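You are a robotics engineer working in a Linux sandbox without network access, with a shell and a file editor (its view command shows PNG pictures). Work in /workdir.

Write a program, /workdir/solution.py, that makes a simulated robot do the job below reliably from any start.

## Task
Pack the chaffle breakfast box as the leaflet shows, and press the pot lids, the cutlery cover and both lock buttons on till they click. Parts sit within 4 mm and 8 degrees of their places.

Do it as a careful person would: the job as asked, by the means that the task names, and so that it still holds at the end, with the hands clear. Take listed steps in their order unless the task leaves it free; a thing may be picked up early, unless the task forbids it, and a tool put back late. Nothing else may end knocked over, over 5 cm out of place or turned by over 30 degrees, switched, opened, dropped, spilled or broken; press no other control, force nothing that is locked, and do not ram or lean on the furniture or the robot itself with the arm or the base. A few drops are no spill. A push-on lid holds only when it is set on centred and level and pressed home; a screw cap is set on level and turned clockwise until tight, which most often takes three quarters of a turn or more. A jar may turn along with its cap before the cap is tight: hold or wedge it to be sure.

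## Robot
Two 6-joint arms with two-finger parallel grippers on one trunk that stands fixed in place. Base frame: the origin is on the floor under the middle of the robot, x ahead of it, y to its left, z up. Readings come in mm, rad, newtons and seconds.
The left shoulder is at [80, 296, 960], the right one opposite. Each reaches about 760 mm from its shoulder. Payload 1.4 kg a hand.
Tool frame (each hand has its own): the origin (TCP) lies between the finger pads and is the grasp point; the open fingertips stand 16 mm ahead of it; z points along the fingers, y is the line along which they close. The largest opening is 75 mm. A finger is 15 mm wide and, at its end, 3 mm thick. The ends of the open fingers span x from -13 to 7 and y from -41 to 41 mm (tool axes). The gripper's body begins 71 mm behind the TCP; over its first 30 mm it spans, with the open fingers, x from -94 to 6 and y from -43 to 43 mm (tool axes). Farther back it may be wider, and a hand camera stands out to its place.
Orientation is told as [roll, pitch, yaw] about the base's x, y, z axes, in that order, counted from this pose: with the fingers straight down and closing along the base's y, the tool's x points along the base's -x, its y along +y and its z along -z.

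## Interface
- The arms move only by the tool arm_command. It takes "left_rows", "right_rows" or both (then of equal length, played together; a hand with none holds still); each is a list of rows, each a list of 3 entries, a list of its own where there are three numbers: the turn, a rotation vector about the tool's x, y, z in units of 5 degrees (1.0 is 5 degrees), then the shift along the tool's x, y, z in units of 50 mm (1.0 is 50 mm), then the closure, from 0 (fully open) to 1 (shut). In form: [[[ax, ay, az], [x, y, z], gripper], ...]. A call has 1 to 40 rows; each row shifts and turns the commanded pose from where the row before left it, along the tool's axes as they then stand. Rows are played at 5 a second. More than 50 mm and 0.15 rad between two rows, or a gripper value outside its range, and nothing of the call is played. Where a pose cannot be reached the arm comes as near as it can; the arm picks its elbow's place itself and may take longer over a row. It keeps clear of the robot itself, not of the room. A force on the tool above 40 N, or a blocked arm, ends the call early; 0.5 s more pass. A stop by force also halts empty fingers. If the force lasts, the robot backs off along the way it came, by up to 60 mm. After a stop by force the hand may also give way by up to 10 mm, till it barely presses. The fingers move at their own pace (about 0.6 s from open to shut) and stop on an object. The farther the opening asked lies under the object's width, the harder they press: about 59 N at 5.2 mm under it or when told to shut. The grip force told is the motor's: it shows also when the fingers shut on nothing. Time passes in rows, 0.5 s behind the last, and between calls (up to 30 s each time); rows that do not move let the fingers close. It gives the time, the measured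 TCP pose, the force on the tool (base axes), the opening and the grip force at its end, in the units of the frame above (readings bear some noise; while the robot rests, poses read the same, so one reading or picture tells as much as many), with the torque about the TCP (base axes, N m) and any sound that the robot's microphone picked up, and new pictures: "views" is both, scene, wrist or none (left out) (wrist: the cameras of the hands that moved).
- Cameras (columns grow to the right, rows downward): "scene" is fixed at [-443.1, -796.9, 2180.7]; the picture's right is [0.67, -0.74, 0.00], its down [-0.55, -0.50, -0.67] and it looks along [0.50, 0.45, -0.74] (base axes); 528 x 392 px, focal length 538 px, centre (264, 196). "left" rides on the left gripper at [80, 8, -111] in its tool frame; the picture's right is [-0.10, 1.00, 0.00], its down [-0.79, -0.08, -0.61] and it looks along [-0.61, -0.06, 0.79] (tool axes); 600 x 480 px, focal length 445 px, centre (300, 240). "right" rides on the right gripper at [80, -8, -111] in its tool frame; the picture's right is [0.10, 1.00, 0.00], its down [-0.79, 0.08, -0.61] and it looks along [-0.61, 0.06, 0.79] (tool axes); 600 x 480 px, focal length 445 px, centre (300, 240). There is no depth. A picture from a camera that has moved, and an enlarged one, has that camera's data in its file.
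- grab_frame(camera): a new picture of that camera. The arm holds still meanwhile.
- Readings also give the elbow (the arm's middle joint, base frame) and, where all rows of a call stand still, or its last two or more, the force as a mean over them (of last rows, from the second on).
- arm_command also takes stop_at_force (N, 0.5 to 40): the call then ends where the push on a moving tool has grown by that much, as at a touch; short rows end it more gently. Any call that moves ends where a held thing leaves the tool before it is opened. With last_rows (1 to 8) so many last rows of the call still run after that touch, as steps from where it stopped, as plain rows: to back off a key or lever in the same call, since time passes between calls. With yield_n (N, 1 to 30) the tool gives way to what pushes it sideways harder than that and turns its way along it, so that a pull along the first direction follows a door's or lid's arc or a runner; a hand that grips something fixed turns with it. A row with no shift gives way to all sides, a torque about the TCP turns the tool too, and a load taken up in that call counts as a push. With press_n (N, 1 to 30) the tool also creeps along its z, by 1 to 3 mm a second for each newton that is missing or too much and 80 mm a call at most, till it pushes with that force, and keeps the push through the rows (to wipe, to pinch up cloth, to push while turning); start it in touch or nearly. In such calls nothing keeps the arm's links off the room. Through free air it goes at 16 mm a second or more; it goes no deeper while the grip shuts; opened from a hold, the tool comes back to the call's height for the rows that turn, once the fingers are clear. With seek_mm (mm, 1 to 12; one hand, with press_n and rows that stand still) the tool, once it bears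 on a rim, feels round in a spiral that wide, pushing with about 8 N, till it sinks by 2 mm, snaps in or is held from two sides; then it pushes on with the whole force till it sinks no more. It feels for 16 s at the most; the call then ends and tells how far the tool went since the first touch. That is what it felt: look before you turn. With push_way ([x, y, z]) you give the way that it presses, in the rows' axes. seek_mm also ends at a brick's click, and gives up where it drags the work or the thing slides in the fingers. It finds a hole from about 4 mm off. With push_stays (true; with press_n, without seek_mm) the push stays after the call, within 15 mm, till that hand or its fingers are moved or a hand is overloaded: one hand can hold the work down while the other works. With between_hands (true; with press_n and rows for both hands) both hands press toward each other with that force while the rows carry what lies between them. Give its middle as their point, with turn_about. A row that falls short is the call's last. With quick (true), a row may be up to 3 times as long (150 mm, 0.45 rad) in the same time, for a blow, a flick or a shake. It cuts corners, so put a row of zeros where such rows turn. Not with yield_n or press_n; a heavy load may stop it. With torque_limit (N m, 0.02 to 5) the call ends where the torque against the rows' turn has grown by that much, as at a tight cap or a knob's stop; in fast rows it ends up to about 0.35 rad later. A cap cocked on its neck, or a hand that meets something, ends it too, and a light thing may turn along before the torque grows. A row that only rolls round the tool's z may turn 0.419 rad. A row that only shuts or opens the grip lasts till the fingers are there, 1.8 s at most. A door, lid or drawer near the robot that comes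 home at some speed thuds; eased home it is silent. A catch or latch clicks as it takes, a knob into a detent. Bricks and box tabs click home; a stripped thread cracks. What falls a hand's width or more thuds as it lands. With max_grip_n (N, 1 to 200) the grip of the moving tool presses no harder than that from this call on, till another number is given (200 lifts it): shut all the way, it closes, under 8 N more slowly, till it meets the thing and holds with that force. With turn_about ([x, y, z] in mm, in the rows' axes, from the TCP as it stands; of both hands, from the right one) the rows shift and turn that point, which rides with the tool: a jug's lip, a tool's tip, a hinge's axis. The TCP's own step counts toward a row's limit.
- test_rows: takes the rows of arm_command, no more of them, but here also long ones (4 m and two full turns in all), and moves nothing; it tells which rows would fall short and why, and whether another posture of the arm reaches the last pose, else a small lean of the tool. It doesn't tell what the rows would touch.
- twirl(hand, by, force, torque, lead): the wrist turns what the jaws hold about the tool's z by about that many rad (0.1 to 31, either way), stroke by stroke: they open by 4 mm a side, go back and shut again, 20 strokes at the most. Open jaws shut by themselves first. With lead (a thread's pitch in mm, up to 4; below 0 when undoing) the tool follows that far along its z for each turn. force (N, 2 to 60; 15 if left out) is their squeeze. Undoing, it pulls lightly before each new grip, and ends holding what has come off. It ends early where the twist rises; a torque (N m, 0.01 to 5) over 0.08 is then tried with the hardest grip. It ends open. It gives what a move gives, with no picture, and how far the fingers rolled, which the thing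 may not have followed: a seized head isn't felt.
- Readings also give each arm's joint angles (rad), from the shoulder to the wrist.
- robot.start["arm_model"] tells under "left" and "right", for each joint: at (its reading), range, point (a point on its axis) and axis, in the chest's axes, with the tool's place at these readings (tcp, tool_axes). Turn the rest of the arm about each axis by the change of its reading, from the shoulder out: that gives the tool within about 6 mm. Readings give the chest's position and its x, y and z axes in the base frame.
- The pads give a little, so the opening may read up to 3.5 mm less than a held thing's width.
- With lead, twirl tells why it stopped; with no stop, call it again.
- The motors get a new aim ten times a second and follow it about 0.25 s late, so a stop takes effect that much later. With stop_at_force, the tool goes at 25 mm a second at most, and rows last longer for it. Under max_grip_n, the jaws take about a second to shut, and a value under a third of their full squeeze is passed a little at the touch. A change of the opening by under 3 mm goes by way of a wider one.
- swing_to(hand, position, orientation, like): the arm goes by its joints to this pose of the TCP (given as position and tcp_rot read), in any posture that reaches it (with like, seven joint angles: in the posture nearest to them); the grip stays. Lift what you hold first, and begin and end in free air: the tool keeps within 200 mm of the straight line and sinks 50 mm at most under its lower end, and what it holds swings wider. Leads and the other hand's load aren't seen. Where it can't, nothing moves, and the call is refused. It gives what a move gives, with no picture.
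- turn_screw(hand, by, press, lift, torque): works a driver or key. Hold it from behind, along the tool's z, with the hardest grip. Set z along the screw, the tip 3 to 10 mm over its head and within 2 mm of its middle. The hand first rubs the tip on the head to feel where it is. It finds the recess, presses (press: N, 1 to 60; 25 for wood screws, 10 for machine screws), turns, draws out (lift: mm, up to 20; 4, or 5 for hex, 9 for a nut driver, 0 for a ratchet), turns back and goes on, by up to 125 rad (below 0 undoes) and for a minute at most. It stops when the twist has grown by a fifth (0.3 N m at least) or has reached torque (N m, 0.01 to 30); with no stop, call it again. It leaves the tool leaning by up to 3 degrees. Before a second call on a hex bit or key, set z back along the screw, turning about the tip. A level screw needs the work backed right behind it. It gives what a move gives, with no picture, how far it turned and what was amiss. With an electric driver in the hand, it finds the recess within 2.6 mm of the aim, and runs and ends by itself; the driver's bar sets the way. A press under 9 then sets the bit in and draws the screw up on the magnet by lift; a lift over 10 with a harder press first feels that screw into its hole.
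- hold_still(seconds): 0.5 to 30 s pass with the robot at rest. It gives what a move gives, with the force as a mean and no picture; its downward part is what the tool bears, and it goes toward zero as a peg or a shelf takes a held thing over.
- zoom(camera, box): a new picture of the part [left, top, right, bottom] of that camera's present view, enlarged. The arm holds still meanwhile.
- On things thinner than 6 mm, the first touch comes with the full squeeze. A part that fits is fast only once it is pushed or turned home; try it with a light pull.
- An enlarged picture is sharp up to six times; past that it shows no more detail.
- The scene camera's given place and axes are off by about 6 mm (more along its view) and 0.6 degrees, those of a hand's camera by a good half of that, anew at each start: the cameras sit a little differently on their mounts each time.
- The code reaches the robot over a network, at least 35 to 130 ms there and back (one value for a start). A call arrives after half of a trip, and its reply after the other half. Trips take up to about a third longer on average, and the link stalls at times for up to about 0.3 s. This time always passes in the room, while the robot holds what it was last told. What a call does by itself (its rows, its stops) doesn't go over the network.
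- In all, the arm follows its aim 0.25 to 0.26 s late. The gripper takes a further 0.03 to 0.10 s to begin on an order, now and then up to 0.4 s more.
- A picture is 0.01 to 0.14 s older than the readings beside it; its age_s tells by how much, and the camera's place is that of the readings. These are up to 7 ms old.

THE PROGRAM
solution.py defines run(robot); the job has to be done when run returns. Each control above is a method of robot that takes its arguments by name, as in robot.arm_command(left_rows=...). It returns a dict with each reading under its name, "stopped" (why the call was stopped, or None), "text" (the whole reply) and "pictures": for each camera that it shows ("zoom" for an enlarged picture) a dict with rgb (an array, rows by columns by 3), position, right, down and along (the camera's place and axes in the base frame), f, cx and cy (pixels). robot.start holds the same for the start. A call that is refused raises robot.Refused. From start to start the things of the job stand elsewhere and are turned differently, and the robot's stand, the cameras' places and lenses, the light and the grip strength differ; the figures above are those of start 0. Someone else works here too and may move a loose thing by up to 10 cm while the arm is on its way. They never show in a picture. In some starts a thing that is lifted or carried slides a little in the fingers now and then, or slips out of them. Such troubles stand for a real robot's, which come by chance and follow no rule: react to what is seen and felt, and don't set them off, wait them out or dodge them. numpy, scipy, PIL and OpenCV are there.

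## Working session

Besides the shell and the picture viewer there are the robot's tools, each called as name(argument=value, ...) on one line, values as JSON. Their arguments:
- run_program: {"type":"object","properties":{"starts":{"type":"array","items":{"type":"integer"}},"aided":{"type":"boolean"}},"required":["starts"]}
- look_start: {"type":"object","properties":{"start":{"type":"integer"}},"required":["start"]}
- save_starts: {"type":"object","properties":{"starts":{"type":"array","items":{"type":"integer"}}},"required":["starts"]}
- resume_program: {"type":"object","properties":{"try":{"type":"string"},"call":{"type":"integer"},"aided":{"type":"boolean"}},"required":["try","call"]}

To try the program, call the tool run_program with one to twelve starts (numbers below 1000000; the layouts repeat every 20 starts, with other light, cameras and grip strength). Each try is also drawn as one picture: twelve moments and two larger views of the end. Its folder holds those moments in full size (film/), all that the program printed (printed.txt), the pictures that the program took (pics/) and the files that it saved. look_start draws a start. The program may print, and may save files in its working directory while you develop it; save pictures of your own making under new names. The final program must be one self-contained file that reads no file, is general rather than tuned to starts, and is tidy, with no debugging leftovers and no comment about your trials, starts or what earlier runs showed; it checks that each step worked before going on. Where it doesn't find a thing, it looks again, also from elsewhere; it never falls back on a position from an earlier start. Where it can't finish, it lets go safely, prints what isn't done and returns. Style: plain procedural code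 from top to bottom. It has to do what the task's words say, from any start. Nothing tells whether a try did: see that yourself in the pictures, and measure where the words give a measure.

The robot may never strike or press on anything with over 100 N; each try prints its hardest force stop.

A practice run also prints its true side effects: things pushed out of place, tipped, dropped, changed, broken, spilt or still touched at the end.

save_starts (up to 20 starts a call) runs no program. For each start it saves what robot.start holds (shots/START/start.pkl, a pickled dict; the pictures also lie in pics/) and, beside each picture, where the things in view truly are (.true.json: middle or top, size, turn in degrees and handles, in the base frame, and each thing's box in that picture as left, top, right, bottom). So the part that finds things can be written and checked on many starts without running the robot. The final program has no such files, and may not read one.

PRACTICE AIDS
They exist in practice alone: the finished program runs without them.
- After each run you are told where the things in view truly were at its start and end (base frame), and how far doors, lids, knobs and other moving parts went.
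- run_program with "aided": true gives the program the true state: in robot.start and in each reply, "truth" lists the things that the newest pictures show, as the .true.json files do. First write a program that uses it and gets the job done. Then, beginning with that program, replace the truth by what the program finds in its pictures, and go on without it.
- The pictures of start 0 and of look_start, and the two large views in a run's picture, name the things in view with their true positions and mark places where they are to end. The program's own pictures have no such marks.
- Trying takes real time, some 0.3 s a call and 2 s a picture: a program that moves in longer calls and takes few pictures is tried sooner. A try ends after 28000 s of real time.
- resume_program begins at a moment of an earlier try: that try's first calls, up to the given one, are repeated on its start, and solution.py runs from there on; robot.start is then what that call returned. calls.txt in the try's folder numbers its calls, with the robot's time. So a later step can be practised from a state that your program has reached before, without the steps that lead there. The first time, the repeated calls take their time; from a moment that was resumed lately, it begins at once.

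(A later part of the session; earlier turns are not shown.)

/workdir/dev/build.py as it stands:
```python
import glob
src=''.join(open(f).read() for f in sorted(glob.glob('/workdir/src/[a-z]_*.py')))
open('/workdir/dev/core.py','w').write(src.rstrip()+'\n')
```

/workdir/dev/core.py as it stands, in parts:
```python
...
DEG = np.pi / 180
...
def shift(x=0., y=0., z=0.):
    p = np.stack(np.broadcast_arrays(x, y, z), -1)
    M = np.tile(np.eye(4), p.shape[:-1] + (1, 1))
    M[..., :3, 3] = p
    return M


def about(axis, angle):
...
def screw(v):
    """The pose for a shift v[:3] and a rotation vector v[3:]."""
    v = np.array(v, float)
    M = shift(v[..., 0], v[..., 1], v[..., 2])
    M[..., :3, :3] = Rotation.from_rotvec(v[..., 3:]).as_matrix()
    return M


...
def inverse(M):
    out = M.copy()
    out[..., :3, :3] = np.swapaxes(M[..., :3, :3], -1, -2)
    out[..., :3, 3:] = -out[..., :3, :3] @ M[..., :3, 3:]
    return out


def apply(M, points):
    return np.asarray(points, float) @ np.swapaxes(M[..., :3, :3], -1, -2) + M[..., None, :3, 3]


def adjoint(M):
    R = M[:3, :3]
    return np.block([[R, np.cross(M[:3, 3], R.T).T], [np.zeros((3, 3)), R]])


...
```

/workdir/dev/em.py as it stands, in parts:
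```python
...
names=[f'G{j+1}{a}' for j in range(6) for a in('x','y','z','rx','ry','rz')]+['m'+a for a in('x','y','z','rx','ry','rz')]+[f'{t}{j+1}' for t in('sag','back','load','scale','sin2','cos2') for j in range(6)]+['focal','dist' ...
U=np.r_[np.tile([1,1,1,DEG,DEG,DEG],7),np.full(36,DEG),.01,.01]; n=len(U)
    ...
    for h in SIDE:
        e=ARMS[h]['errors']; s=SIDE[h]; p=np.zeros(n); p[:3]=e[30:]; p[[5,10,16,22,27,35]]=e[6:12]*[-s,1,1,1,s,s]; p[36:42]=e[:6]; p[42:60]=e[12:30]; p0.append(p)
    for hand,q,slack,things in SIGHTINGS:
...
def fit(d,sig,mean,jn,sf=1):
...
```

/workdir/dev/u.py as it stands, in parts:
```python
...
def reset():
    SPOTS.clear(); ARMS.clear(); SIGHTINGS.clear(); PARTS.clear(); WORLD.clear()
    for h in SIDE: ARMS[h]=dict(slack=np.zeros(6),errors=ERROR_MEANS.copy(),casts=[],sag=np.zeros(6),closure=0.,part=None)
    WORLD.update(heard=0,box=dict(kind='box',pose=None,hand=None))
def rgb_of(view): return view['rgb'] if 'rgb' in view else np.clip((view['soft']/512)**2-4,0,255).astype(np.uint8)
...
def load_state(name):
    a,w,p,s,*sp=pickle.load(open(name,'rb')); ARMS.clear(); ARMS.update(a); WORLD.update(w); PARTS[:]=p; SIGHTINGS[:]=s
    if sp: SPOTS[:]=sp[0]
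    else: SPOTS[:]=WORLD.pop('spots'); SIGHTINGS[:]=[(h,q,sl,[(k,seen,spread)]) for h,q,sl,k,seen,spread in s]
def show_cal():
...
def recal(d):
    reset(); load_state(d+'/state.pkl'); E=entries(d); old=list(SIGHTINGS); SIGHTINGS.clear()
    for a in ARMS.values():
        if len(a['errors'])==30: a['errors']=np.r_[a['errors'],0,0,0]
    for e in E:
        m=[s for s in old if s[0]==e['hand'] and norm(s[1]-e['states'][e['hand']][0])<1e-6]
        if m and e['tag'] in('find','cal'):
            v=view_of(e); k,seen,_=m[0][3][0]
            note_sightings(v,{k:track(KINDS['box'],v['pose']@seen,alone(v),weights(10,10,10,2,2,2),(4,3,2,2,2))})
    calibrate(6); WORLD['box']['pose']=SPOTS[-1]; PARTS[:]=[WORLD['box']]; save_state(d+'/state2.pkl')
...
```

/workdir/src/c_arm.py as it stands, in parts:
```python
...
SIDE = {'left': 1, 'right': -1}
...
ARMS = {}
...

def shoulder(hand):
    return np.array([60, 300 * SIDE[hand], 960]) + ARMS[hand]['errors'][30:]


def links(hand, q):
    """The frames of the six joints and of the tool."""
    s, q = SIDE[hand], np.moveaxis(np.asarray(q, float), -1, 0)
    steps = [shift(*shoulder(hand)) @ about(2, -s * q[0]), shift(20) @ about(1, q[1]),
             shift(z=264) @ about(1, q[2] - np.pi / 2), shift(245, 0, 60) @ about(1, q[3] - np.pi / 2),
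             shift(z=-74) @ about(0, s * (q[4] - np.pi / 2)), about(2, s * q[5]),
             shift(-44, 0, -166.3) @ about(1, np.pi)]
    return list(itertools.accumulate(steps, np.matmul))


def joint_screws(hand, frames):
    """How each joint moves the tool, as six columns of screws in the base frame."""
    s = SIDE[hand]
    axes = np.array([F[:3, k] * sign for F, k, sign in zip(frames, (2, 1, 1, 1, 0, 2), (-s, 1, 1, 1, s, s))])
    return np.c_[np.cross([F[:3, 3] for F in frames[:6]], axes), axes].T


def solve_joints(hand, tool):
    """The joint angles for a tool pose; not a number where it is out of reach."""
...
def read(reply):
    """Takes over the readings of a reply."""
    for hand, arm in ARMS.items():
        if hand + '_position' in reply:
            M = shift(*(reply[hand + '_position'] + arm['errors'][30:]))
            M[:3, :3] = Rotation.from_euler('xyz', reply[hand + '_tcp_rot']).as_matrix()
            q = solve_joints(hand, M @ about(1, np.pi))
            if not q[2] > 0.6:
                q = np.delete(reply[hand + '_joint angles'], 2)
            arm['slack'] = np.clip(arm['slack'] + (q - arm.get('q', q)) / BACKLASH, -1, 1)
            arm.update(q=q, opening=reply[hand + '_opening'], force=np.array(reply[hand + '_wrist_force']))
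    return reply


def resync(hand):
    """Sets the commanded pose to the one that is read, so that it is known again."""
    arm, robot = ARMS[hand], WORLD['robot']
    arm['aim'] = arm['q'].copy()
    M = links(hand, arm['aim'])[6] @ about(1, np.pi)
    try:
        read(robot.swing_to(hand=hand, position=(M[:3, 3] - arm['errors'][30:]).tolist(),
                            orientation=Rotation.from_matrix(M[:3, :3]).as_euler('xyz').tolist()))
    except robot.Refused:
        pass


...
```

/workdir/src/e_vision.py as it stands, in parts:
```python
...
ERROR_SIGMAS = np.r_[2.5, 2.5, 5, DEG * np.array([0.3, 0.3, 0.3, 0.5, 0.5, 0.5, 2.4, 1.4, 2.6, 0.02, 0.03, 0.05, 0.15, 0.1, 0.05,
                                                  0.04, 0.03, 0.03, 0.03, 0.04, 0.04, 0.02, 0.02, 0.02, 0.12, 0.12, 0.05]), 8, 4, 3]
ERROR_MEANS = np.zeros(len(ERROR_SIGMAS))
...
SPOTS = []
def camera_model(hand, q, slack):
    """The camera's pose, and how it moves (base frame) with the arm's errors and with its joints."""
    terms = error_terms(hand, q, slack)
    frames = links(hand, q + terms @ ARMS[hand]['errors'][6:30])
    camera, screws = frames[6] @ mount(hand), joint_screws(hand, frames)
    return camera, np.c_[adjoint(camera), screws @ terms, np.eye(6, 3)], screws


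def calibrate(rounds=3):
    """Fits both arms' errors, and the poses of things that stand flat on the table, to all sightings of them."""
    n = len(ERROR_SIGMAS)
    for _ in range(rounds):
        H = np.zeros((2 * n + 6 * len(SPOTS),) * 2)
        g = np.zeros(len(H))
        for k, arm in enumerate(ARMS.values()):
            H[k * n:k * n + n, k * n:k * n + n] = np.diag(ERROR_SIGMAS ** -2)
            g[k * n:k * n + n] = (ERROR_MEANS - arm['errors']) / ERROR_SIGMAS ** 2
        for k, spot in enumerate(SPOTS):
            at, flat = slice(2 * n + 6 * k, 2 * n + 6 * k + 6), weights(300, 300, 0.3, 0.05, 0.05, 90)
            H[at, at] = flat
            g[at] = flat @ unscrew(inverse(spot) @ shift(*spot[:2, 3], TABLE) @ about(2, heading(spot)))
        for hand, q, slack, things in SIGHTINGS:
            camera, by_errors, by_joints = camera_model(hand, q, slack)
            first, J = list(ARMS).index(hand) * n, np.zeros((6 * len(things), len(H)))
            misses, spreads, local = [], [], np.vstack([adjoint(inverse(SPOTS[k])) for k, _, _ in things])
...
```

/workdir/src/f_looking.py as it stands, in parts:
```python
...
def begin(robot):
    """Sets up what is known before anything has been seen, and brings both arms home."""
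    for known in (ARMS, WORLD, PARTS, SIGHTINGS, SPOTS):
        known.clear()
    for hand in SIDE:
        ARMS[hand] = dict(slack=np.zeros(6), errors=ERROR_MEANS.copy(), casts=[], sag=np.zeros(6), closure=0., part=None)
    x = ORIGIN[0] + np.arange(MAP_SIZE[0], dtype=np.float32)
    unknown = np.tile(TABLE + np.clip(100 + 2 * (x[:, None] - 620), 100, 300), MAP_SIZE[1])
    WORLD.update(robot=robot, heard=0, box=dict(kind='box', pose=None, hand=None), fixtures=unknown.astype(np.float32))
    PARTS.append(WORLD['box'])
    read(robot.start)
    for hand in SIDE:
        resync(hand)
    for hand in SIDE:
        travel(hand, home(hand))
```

```bash
cd /workdir && python3 - <<'EOF'
s=open('src/c_arm.py').read()
s=s.replace("""def shoulder(hand):
    return np.array([60, 300 * SIDE[hand], 960]) + ARMS[hand]['errors'][30:]
""","""def shoulder(hand):
    return ARMS[hand]['base'][:3, 3]


def set_errors(hand, errors):
    \"\"\"Takes over an arm's errors; 'skew' leads from the frame of its readings to the true one.\"\"\"
    nominal = shift(60, 300 * SIDE[hand], 960)
    base = nominal @ screw([*errors[30:], 0])
    ARMS[hand].update(errors=errors, base=base, skew=base @ inverse(nominal))
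""")
s=s.replace("steps = [shift(*shoulder(hand)) @ about(2, -s * q[0])","steps = [ARMS[hand]['base'] @ about(2, -s * q[0])")
s=s.replace("""    s = SIDE[hand]
    wrist = apply(tool, [[-44, 0, -166.3]])[..., 0, :] - shoulder(hand)
""","""    s, tool = SIDE[hand], inverse(ARMS[hand]['base']) @ tool
    wrist = apply(tool, [[-44, 0, -166.3]])[..., 0, :]
""")
s=s.replace("M = shift(*(reply[hand + '_position'] + arm['errors'][30:]))","M = shift(*reply[hand + '_position'])").replace("q = solve_joints(hand, M @ about(1, np.pi))","q = solve_joints(hand, arm['skew'] @ M @ about(1, np.pi))")
s=s.replace("M = links(hand, arm['aim'])[6] @ about(1, np.pi)","M = inverse(arm['skew']) @ links(hand, arm['aim'])[6] @ about(1, np.pi)").replace("position=(M[:3, 3] - arm['errors'][30:]).tolist()","position=M[:3, 3].tolist()")
open('src/c_arm.py','w').write(s)
s=open('src/e_vision.py').read()
s=s.replace("screws @ terms, np.eye(6, 3)]","screws @ terms, adjoint(ARMS[hand]['base'])[:, :5]]")
s=s.replace("""        for k, arm in enumerate(ARMS.values()):
            arm['errors'] = arm['errors'] + step[k * n:k * n + n]
""","""        for k, (hand, arm) in enumerate(ARMS.items()):
            set_errors(hand, arm['errors'] + step[k * n:k * n + n])
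""")
s=s.replace("0.12, 0.12, 0.05]), 8, 4, 3]","0.12, 0.12, 0.05]), 9, 3, 3, 0.3 * DEG, 0.7 * DEG]")
open('src/e_vision.py','w').write(s)
s=open('src/f_looking.py').read()
s=s.replace("""        ARMS[hand] = dict(slack=np.zeros(6), errors=ERROR_MEANS.copy(), casts=[], sag=np.zeros(6), closure=0., part=None)
""","""        ARMS[hand] = dict(slack=np.zeros(6), casts=[], sag=np.zeros(6), closure=0., part=None)
        set_errors(hand, ERROR_MEANS.copy())
""")
open('src/f_looking.py','w').write(s)
s=open('dev/u.py').read()
s=s.replace("closure=0.,part=None)\n","closure=0.,part=None); set_errors(h,ERROR_MEANS.copy())\n",1)
s=s.replace("    if sp: SPOTS[:]=sp[0]\n","    for h,a in ARMS.items(): set_errors(h,np.r_[a['errors'],np.zeros(35-len(a['errors']))])\n    if sp: SPOTS[:]=sp[0]\n")
s=s.replace("""    for a in ARMS.values():
        if len(a['errors'])==30: a['errors']=np.r_[a['errors'],0,0,0]
""","")
open('dev/u.py','w').write(s)
EOF
cd dev && python3 build.py && cat > em2.py <<'EOF'
from em import *
keep=[0,1,2,3,4,5,10,16,22,27,35]+list(range(36,60))
sig=np.full(n,1e-4)*U; sig[keep]=np.r_[9,3,3,.3,.7,.4,.4,.4,2.3,1.2,2.5,2.5,2.5,4.5,.3,.2,.3,ERROR_SIGMAS[12:30]/DEG]*U[keep]
mir=np.ones(n); mir[[1,3,5,27,35,37,40,41]]=-1; mir=np.array([np.ones(n),mir])
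mean=np.zeros(n); mean[42:60]=ERROR_MEANS[12:30]; jn=np.array([.05,.015,.015,.015,.015,.015])*DEG
import em
free=[2,4,10,39,43,44,45,48,52,57,58]
for it in range(14):
    R=[fit(d,sig,mean,jn,.6) for d in D]; P=np.vstack([r[0] for r in R]); V=np.vstack([r[1] for r in R])
    gam=np.maximum((1-V/sig**2).sum(0),1e-3); new=np.clip(np.sqrt((((P-mean)**2).sum(0)+1e-12*U**2)/gam),5e-3*U,20*U); sig[keep]=new[keep]
    mean[free]+=((P-mean).sum(0)/np.maximum(gam,8))[free]*.7
    if it%4==1: print(it,sum(r[2] for r in R))
for i in keep: print(names[i],'sig %.3f mean %.3f gam %.0f L %.2f R %.2f'%(sig[i]/U[i],mean[i]/U[i],gam[i],P[::2,i].mean()/U[i],P[1::2,i].mean()/U[i]),end=' | ')
print(); k=[0,1,2,3,4,10,16,22,27,35]; Q=(P*np.tile(mir,(len(D),1)))[:,k]/U[k]; print([names[i] for i in k]); print(np.corrcoef(Q.T).round(1)); print(Q[:8])
for sf in(.3,.6,1): 
  for j in(.005,.015,.03): print(sf,j,round(sum(fit(d,sig,mean,np.r_[.05,[j]*5]*DEG,sf)[2] for d in D)),end='; ')
EOF
sed -i 's/p\[:3\]=e\[30:\]/p[:5]=e[30:]/' em.py; python3 em2.py
```

```text
1 -10894.959762069824
5 -11054.258302021239
9 -11055.932242037617
13 -11056.373475385617
G1x sig 9.868 mean 0.000 gam 12 L -2.00 R 0.82 | G1y sig 1.912 mean 0.000 gam 11 L -0.83 R 0.82 | G1z sig 1.489 mean -2.858 gam 15 L -2.44 R -3.28 | G1rx sig 0.225 mean 0.000 gam 22 L 0.13 R -0.14 | G1ry sig 0.206 mean -0.753 gam 20 L -0.78 R -0.72 | G1rz sig 0.387 mean 0.000 gam 12 L -0.15 R 0.12 | G2ry sig 0.088 mean 0.218 gam 5 L 0.22 R 0.22 | G3ry sig 0.242 mean 0.000 gam 16 L 0.07 R -0.06 | G4ry sig 2.274 mean 0.000 gam 24 L 0.52 R 1.40 | G5rx sig 1.090 mean 0.000 gam 24 L 0.35 R -0.56 | G6rz sig 2.520 mean 0.000 gam 24 L -0.56 R 0.44 | mx sig 2.223 mean 0.000 gam 23 L -0.46 R -0.38 | my sig 2.238 mean 0.000 gam 23 L 0.65 R 0.47 | mz sig 4.187 mean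 0.000 gam 24 L 1.27 R -0.91 | mrx sig 0.157 mean -0.319 gam 22 L -0.32 R -0.32 | mry sig 0.110 mean 0.000 gam 6 L -0.01 R -0.01 | mrz sig 0.269 mean 0.000 gam 17 L 0.00 R -0.02 | sag1 sig 0.005 mean 0.000 gam 0 L 0.00 R 0.00 | sag2 sig 0.008 mean 0.035 gam 15 L 0.04 R 0.03 | sag3 sig 0.011 mean 0.019 gam 2 L 0.02 R 0.02 | sag4 sig 0.043 mean 0.327 gam 5 L 0.32 R 0.33 | sag5 sig 0.286 mean 0.000 gam 12 L 0.19 R 0.13 | sag6 sig 0.005 mean 0.000 gam 0 L -0.00 R -0.00 | back1 sig 0.029 mean -0.084 gam 17 L -0.08 R -0.09 | back2 sig 0.009 mean 0.000 gam 5 L -0.00 R -0.00 | back3 sig 0.010 mean 0.000 gam 8 L 0.00 R 0.00 | back4 sig 0.020 mean 0.000 gam 14 L -0.00 R -0.00 | back5 sig 0.014 mean -0.028 gam 7 L -0.03 R -0.03 | back6 sig 0.005 mean -0.050 gam 1 L -0.05 R -0.05 | load1 sig 0.005 mean 0.000 gam 0 L 0.00 R 0.00 | load2 sig 0.031 mean 0.000 gam 2 L 0.00 R -0.00 | load3 sig 0.012 mean 0.000 gam 0 L 0.00 R -0.00 | load4 sig 0.028 mean 0.052 gam 7 L 0.04 R 0.06 | load5 sig 0.034 mean 0.114 gam 10 L 0.11 R 0.12 | load6 sig 0.005 mean 0.000 gam 0 L -0.00 R -0.00 | 
['G1x', 'G1y', 'G1z', 'G1rx', 'G1ry', 'G2ry', 'G3ry', 'G4ry', 'G5rx', 'G6rz']
[[ 1.   0.  -0.7  0.3  0.   0.2  0.2  0.7 -0.5 -0. ]
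 [ 0.   1.   0.2  0.4 -0.   0.1  0.2  0.  -0.1  0.5]
 [-0.7  0.2  1.  -0.4  0.1 -0.4  0.1 -0.8  0.4  0. ]
 [ 0.3  0.4 -0.4  1.  -0.3  0.5  0.4  0.6 -0.6  0.1]
 [ 0.  -0.   0.1 -0.3  1.  -0.6 -0.6  0.1  0.  -0.2]
 [ 0.2  0.1 -0.4  0.5 -0.6  1.   0.2  0.3 -0.2  0.2]
 [ 0.2  0.2  0.1  0.4 -0.6  0.2  1.   0.1 -0.2  0.1]
 [ 0.7  0.  -0.8  0.6  0.1  0.3  0.1  1.  -0.6 -0. ]
 [-0.5 -0.1  0.4 -0.6  0.  -0.2 -0.2 -0.6  1.   0.3]
 [-0.   0.5  0.   0.1 -0.2  0.2  0.1 -0.   0.3  1. ]]
[[  3.74   0.17  -2.69   0.43  -1.35   0.27   0.72   1.87  -0.61   3.54]
 [ -5.78   0.16  -1.71   0.14  -0.57   0.21  -0.2    0.47  -0.62  -1.5 ]
 [-10.06  -2.36  -2.04  -0.03  -0.83   0.23  -0.12  -0.74   2.21  -3.54]
 [  8.5   -2.34  -4.97  -0.06  -0.69   0.25  -0.09   3.89   0.98   0.64]
 [ -1.48  -2.11  -3.31   0.15  -0.75   0.23   0.06   0.46  -0.14  -1.86]
 [  0.23  -2.1   -3.13   0.    -0.75   0.19  -0.12   1.36   0.78  -2.71]
 [ -7.19  -1.03  -3.     0.13  -0.66   0.19  -0.13   0.79  -0.11  -2.7 ]
 [  6.49  -1.04  -3.53   0.44  -0.83   0.27   0.1    3.94  -0.17  -3.61]]
0.3 0.005 -11940; 0.3 0.015 -12062; 0.3 0.03 -12103; 0.6 0.005 -10999; 0.6 0.015 -11056; 0.6 0.03 -11064; 1 0.005 -9967; 1 0.015 -9987; 1 0.03 -9967; 
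```

```bash
cd /workdir; wc -l src/*.py dev/*.py; cat src/a_geometry.py src/b_models.py
```

```text
   140 src/a_geometry.py
   125 src/b_models.py
   223 src/c_arm.py
   186 src/d_space.py
   331 src/e_vision.py
   140 src/f_looking.py
   197 src/g_finding.py
     3 dev/build.py
    17 dev/col0.py
    14 dev/col1.py
    15 dev/col2.py
     8 dev/col3.py
  1342 dev/core.py
    28 dev/d1.py
    10 dev/d2.py
    35 dev/drv_survey.py
    48 dev/em.py
    16 dev/em2.py
    24 dev/fake.py
    52 dev/geo.py
    49 dev/geo2.py
    13 dev/geo3.py
    30 dev/gf.py
    54 dev/gf1.py
    49 dev/gf2.py
    51 dev/ident0.py
    34 dev/ident1.py
   121 dev/k.py
    24 dev/kin0.py
    22 dev/lag.py
    12 dev/lay.py
    17 dev/mont.py
    23 dev/rect.py
    62 dev/sfm.py
     6 dev/sv.py
    14 dev/t1.py
    36 dev/t2.py
    12 dev/t3.py
     6 dev/t4.py
    42 dev/t5.py
    22 dev/t6.py
    22 dev/t7.py
    46 dev/t8.py
    95 dev/u.py
    95 dev/v0.py
  3911 total
"""Packs the chaffle breakfast box.

Lengths are in mm and poses are 4 x 4 matrices in the base frame. The box serves to calibrate
both arms. Parts are found by colour and tracked by their outlines; every pick and every
placing is planned against a height map of the table and checked in new pictures.
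"""
import itertools

import cv2
import numpy as np
from scipy.linalg import block_diag
from scipy.spatial import ConvexHull
from scipy.spatial.transform import Rotation

DEG = np.pi / 180
RANDOM = np.random.default_rng(0)


class Setback(Exception):
    """A step did not work and has to be tried anew."""


# ---------------------------------------------------------------- poses

def shift(x=0., y=0., z=0.):
    p = np.stack(np.broadcast_arrays(x, y, z), -1)
    M = np.tile(np.eye(4), p.shape[:-1] + (1, 1))
    M[..., :3, 3] = p
    return M


def about(axis, angle):
    i, j = (axis + 1) % 3, (axis + 2) % 3
    M = np.tile(np.eye(4), np.shape(angle) + (1, 1))
    M[..., i, i] = M[..., j, j] = np.cos(angle)
    M[..., j, i] = np.sin(angle)
    M[..., i, j] = -M[..., j, i]
    return M


def screw(v):
    """The pose for a shift v[:3] and a rotation vector v[3:]."""
    v = np.array(v, float)
    M = shift(v[..., 0], v[..., 1], v[..., 2])
    M[..., :3, :3] = Rotation.from_rotvec(v[..., 3:]).as_matrix()
    return M


def unscrew(M):
    return np.concatenate([M[..., :3, 3], Rotation.from_matrix(M[..., :3, :3]).as_rotvec()], -1)


def inverse(M):
    out = M.copy()
    out[..., :3, :3] = np.swapaxes(M[..., :3, :3], -1, -2)
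    out[..., :3, 3:] = -out[..., :3, :3] @ M[..., :3, 3:]
    return out


def apply(M, points):
    return np.asarray(points, float) @ np.swapaxes(M[..., :3, :3], -1, -2) + M[..., None, :3, 3]


def adjoint(M):
    R = M[:3, :3]
    return np.block([[R, np.cross(M[:3, 3], R.T).T], [np.zeros((3, 3)), R]])


def norm(v):
    return np.linalg.norm(v, axis=-1)


def unit(v):
    return v / (norm(v)[..., None] + 1e-12)


def heading(M):
    return np.arctan2(M[..., 1, 0], M[..., 0, 0])


def weights(*sigmas):
    """The information matrix for three shifts (mm) and three turns (degrees)."""
    return np.diag(1 / (np.array(sigmas) * [1, 1, 1, DEG, DEG, DEG]) ** 2)


# ---------------------------------------------------------------- convex shapes

def block(x0, x1, y0, y1, z0, z1):
    return np.array(list(itertools.product((x0, x1), (y0, y1), (z0, z1))), float)


def disc(r, heights, x=0., y=0., n=32):
    a = np.arange(n) * 2 * np.pi / n
    return np.vstack([np.c_[x + r * np.cos(a), y + r * np.sin(a), np.full(n, z)] for z in heights])


def rounded(corners, r):
    """A convex body grown by a radius."""
    points = (corners[:, None] + 1.04 * r * unit(directions(-1, 0, 1))).reshape(-1, 3)
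    return points[ConvexHull(points).vertices]


def directions(*steps):
    return np.array([d for d in itertools.product(steps, repeat=3) if any(d)], float)


def panel(x0, x1, y0, y1, z):
    return block(x0, x1, y0, y1, z, z)[::2]


def solid(corners, grow=0.):
    """The bounding planes and the corners of a convex body."""
    planes = np.unique(np.round(ConvexHull(corners).equations, 4), axis=0)
    return planes - [0, 0, 0, grow], corners


def moved(M, solids):
    back = inverse(M)
    return [(planes @ back, apply(M, corners)) for planes, corners in solids]


def hidden(points, eye, solids):
    """Which points the solids hide from the eye."""
    if not len(points):
        return np.zeros(0, bool)
    length = norm(eye - points)
    rays = (eye - points) / length[:, None]
    ends = np.c_[np.vstack([points.min(0), points.max(0), eye])]
    low, high = ends.min(0) - 12, ends.max(0) + 12
    near = [planes for planes, corners in solids if (corners.max(0) > low).all() and (corners.min(0) < high).all()]
    if not near:
        return np.zeros(len(points), bool)
    starts = np.cumsum([0] + [len(p) for p in near[:-1]])
    planes = np.vstack(near)
    slope = planes[:, :3] @ rays.T
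    t = -(planes[:, :3] @ points.T + planes[:, 3:]) / np.where(abs(slope) < 1e-9, 1e-9, slope)
    enter = np.maximum.reduceat(np.where(slope <= -1e-9, t, 0.6), starts)
    leave = np.minimum.reduceat(np.where(slope > -1e-9, t, length), starts)
    return (np.minimum(leave, length) > np.maximum(enter, 0.6)).any(0)


# ---------------------------------------------------------------- what the parts look like

# Hue (degrees) and strength are measured from the table's own colour; brightness is on a log scale.
COLOURS = {      # hue from, to; strength from, to; brightness from
    'table': (-360, 720, -1, 0.085, 3.9), 'white': (25, 85, 0.115, 0.38, 4.3), 'green': (92, 130, 0.4, 9, 0),
    'teal': (155, 185, 0.3, 9, 0), 'blue': (192, 230, 0.22, 9, 0), 'pale blue': (175, 240, 0.085, 0.33, 4.3),
    'yellow': (67, 90, 0.7, 9, 0), 'orange': (39, 66, 0.82, 9, 0), 'golden': (46, 69, 0.66, 1.3, 0),
    'brown': (21, 42, 0.42, 0.98, 0), 'red': (-8, 20, 0.55, 9, 0), 'wood': (44, 66, 0.42, 0.85, 0),
    'warm': (5, 75, 0.25, 9, 0), 'pale': (-360, 720, 0.07, 0.36, 3.8)}


def kind(colour, pieces, lines=(), spin=None, flip=True, lying=(), **more):
    """A part of convex pieces that stands on its origin; lines are further edges to be seen on it.

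    It looks alike when turned about its spin axis, and with flip when turned end for end.
    It can also lie rolled over by the angles in lying.
    """
    hull = np.vstack(pieces)
    size, middle = np.ptp(hull, axis=0), (hull.min(0) + hull.max(0)) / 2
    alike = about(2, np.array([0, np.pi] if flip and spin != 2 else [0.]))
    if spin is not None:
        alike = (alike[:, None] @ shift(*middle) @ about(spin, np.arange(0, 360, 5) * DEG) @ shift(*-middle)).reshape(-1, 4, 4)
    rests = about(0, np.array([0., *lying]) * DEG) @ shift(*-middle)
    rests[:, 2, 3] -= apply(rests, hull)[..., 2].min(1)
    few = hull[np.unique((hull @ (directions(-3, -1, 0, 1, 3) / size).T).argmax(0))]
    cloud = np.vstack([few] + [(few + np.roll(few, k, 0)) / 2 for k in (1, 3)])
    return {'colour': colour, 'sign': (colour, 0.5), 'solids': [solid(corners, -0.3) for corners in pieces], 'hull': few, 'cloud': cloud,
            'outlines': [(corners, colour) for corners in pieces] + [(corners, None) for corners in lines],
            'size': size, 'middle': middle, 'alike': alike, 'rests': rests, **more}


def tub(a, b, r, heights):
    return np.vstack([disc(r, heights, n=12) + [x, y, 0] for x in (a - r, r - a) for y in (b - r, r - b)])


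def slot(x, y, length, gap, thick, top, foot=3.):
    """Two ribs with chamfered tops, running along x."""
    section = [(0, foot), (thick, foot), (thick, top), (thick - 0.4, top), (0, top - 3.7)]
    return [np.array([(x + e * length / 2, y + s * (gap / 2 + v), z) for e in (1, -1) for v, z in section]) for s in (1, -1)]


def turned(profile, n=32):
    """A round body from pairs of radius and height."""
    return np.vstack([disc(r, (z,), n=n) for r, z in profile])


FLOOR, RIM = 3., 61.2
CHAFFLE_ROWS, SAUSAGE_ROWS, DIVIDER_ROWS = (26, -2, -30, -58), (-27.7, -62), (48, -5)
RINGS, RING_ROW, PINS = (29.7, 81.7), 38.3, (-123.3, 123.3)


def box_kind():
    a, b, wall = 111., 82.8, 2.5
    ribs = [rib for y in CHAFFLE_ROWS for rib in slot(-55.2, y, 50.2, 15.5, 2.4, 18)]
    ribs += [rib for y in SAUSAGE_ROWS for rib in slot(55.2, y, 40, 22.5, 2.4, 11.9)]
    for s, y in zip((-1, 1), DIVIDER_ROWS):
        ribs += slot(s * 17, y, 18, 4.3, 2.6, 17.4) + slot(s * (a - wall - 3.1), y, 6.2, 4.3, 2.6, 54.8)
        ribs += [rib[:, [1, 0, 2]] for rib in slot(s * (b - wall - 3.1), 0, 6.2, 4.3, 2.6, 54.8)]
    tabs = [rounded(block(s * (a - 1), s * 133, -12.4, 12.4, 54.4, 59.8), 1.2) for s in (1, -1)]
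    pins = [turned([(3, RIM), (3, 73.7), (1.4, 76.6)], 12) + [x, 0, 0] for x in PINS]
    rings = [disc(23.3, (FLOOR, 10.1), x, RING_ROW) for x in RINGS]
    walls = [block(-a + 2, a - 2, s * (b - wall), s * (b - 0.2), 0.5, RIM - 0.3) for s in (1, -1)]
    walls += [block(s * (a - wall), s * (a - 0.2), -b + 2, b - 2, 0.5, RIM - 0.3) for s in (1, -1)]
    profile = ((1.9, 0), (0.6, 0.6), (0, 1.9), (0, RIM - 1.3), (0.4, RIM - 0.4), (1.3, RIM))
    outlines = [(np.vstack([tub(a - k, b - k, 5.5 - k, (z,)) for k, z in profile]), 'white'), (tub(a - 2.15, b - 2.15, 4, (RIM - 0.4,)), None)]
    outlines += list(zip(rings + tabs, ('orange', 'pale blue', 'white', 'white'))) + [(c, None) for c in pins + ribs]
    return kind('white', walls + ribs + tabs + pins + [block(-a + 2, a - 2, -b + 2, b - 2, 0.5, FLOOR - 0.5)],
                outlines=outlines, hull=block(-a, a, -b, b, 0, RIM))


def divider(length):
    return np.vstack([block(-length / 2, length / 2, -1.5, 1.5, 3, 54), block(3 - length / 2, length / 2 - 3, -1.5, 1.5, 0, 0)])


def chaffle_kind():
    a = np.linspace(0, np.pi, 17)
    body = np.vstack([np.c_[r * np.cos(a), np.full(17, y), r * np.sin(a)] for r, y in ((44.1, -6.4), (46.4, -2.8), (46.4, 2.8), (44.1, 6.4))])
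    return kind('golden', [body], lying=[90], outlines=[(body, 'warm')])


def sausage_kind():
    profile = [(r, s * x) for s in (1, -1) for r, x in ((9.9, 37.5), (7.5, 44), (2.9, 46.3))]
    return kind('brown', [turned(profile, 16)[:, ::-1] + [0, 0, 9.7]], spin=0)


def lid_kind():
    tabs = [block(s * 110.3, s * 134, -13.6, 13.6, 0, 4.9) for s in (1, -1)]
    plate, tray = block(-110.8, 110.8, -82.7, 82.7, 0, 4.2), block(-77.7, 77.7, -24.8, 24.8, 4.2, 16.7)
    walls = [block(-77.7, 77.7, y - 1.3, y + 1.3, 4.2, 16.7) for y in (-23.5, 0, 23.5)]
    walls += [block(s * 75.1, s * 77.7, -24.8, 24.8, 4.2, 16.7) for s in (1, -1)]
    lines = [tray, tray[1::2]] + [disc(4.1, (4.9,), x) for x in PINS] + [panel(-75.1, 75.1, s * 1.3, s * 22.2, 16.7) for s in (1, -1)]
    return kind('teal', [plate] + tabs + walls, outlines=[(c, 'teal') for c in [plate] + tabs] + [(c, None) for c in lines], hull=plate)


def cutlery_kind(colour, head):
    pieces = [rounded(block(-69.5, 19.5, -3.9, 3.9, 1.5, 7.5), 1.5), block(20, 37, -3.2, 3.2, 0.3, 4), head]
    return kind(colour, pieces, flip=False, hull=block(-71, 71, -5.4, 5.4, 0, 8))


def rack_kind():
    ribs = [rib for y in (-48, -16, 16, 48) for rib in slot(0, y, 60, 16, 2.5, 22, 6)]
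    base = block(-50.5, 50.5, -63, 63, 0, 6)
    return kind('white', [base] + ribs, outlines=[(base, 'white')] + [(rib, None) for rib in ribs], sign=('white', 0.25))


BEARERS = ('rack', 'board', 'stand', 'lid', 'cover')
STAND = [block(-60, 60, -48, 48, 0, 8)] + [rib for y in (-32, 0, 32) for rib in slot(0, y, 83, 4, 4, 24, 8)]
IN_STAND = [('long divider', shift(0, 32, 8)), ('short divider', shift(0, 0, 8)), ('short divider', shift(0, -32, 8))]
KINDS = {
    'box': box_kind(), 'rack': rack_kind(), 'stand': kind('wood', STAND),
    'board': kind('wood', [block(-57, 57, -44, 44, 0, 9)]),
    'long divider': kind('green', [divider(157)], lying=[90]), 'short divider': kind('green', [divider(103)], lying=[90]),
    'dividers': kind('green', [divider(length) + [0, y, 8] for length, y in ((157, 32), (103, 0), (103, -32))], flip=False),
    'sausage': sausage_kind(), 'chaffle': chaffle_kind(), 'lid': lid_kind(),
    'ice pack': kind('blue', [rounded(block(-41.7, 41.7, -7.2, 7.2, 4.3, 48.7), 4.3)], lying=[90]),
    'syrup pot': kind('warm', [disc(19.1, (0, 37.6))], [disc(17.7, (37.6,))], spin=2),
    'cheese pot': kind('pale', [disc(19.1, (0, 37.6))], [disc(17.7, (37.6,))], spin=2, sign=('white', 0.85)),
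    'pot lid': kind('green', [turned([(22.6, 0), (22.6, 9), (22, 10.7)])], spin=2),
    'button': kind('red', [turned([(10, 0), (10, 12.4), (9.55, 14.3)], 24)], spin=2),
    'fork': cutlery_kind('yellow', block(35.3, 71, -9, 9, 0.5, 3.5)),
    'spoon': cutlery_kind('orange', disc(1, (1.5, 4.5)) * [18, 9, 1] + [53, 0, 0]),
    'cover': kind('white', [block(-81.8, 81.8, -28.6, 28.6, 0, 11.6)])}
KINDS['dividers']['rests'] = np.eye(4)[None]
```

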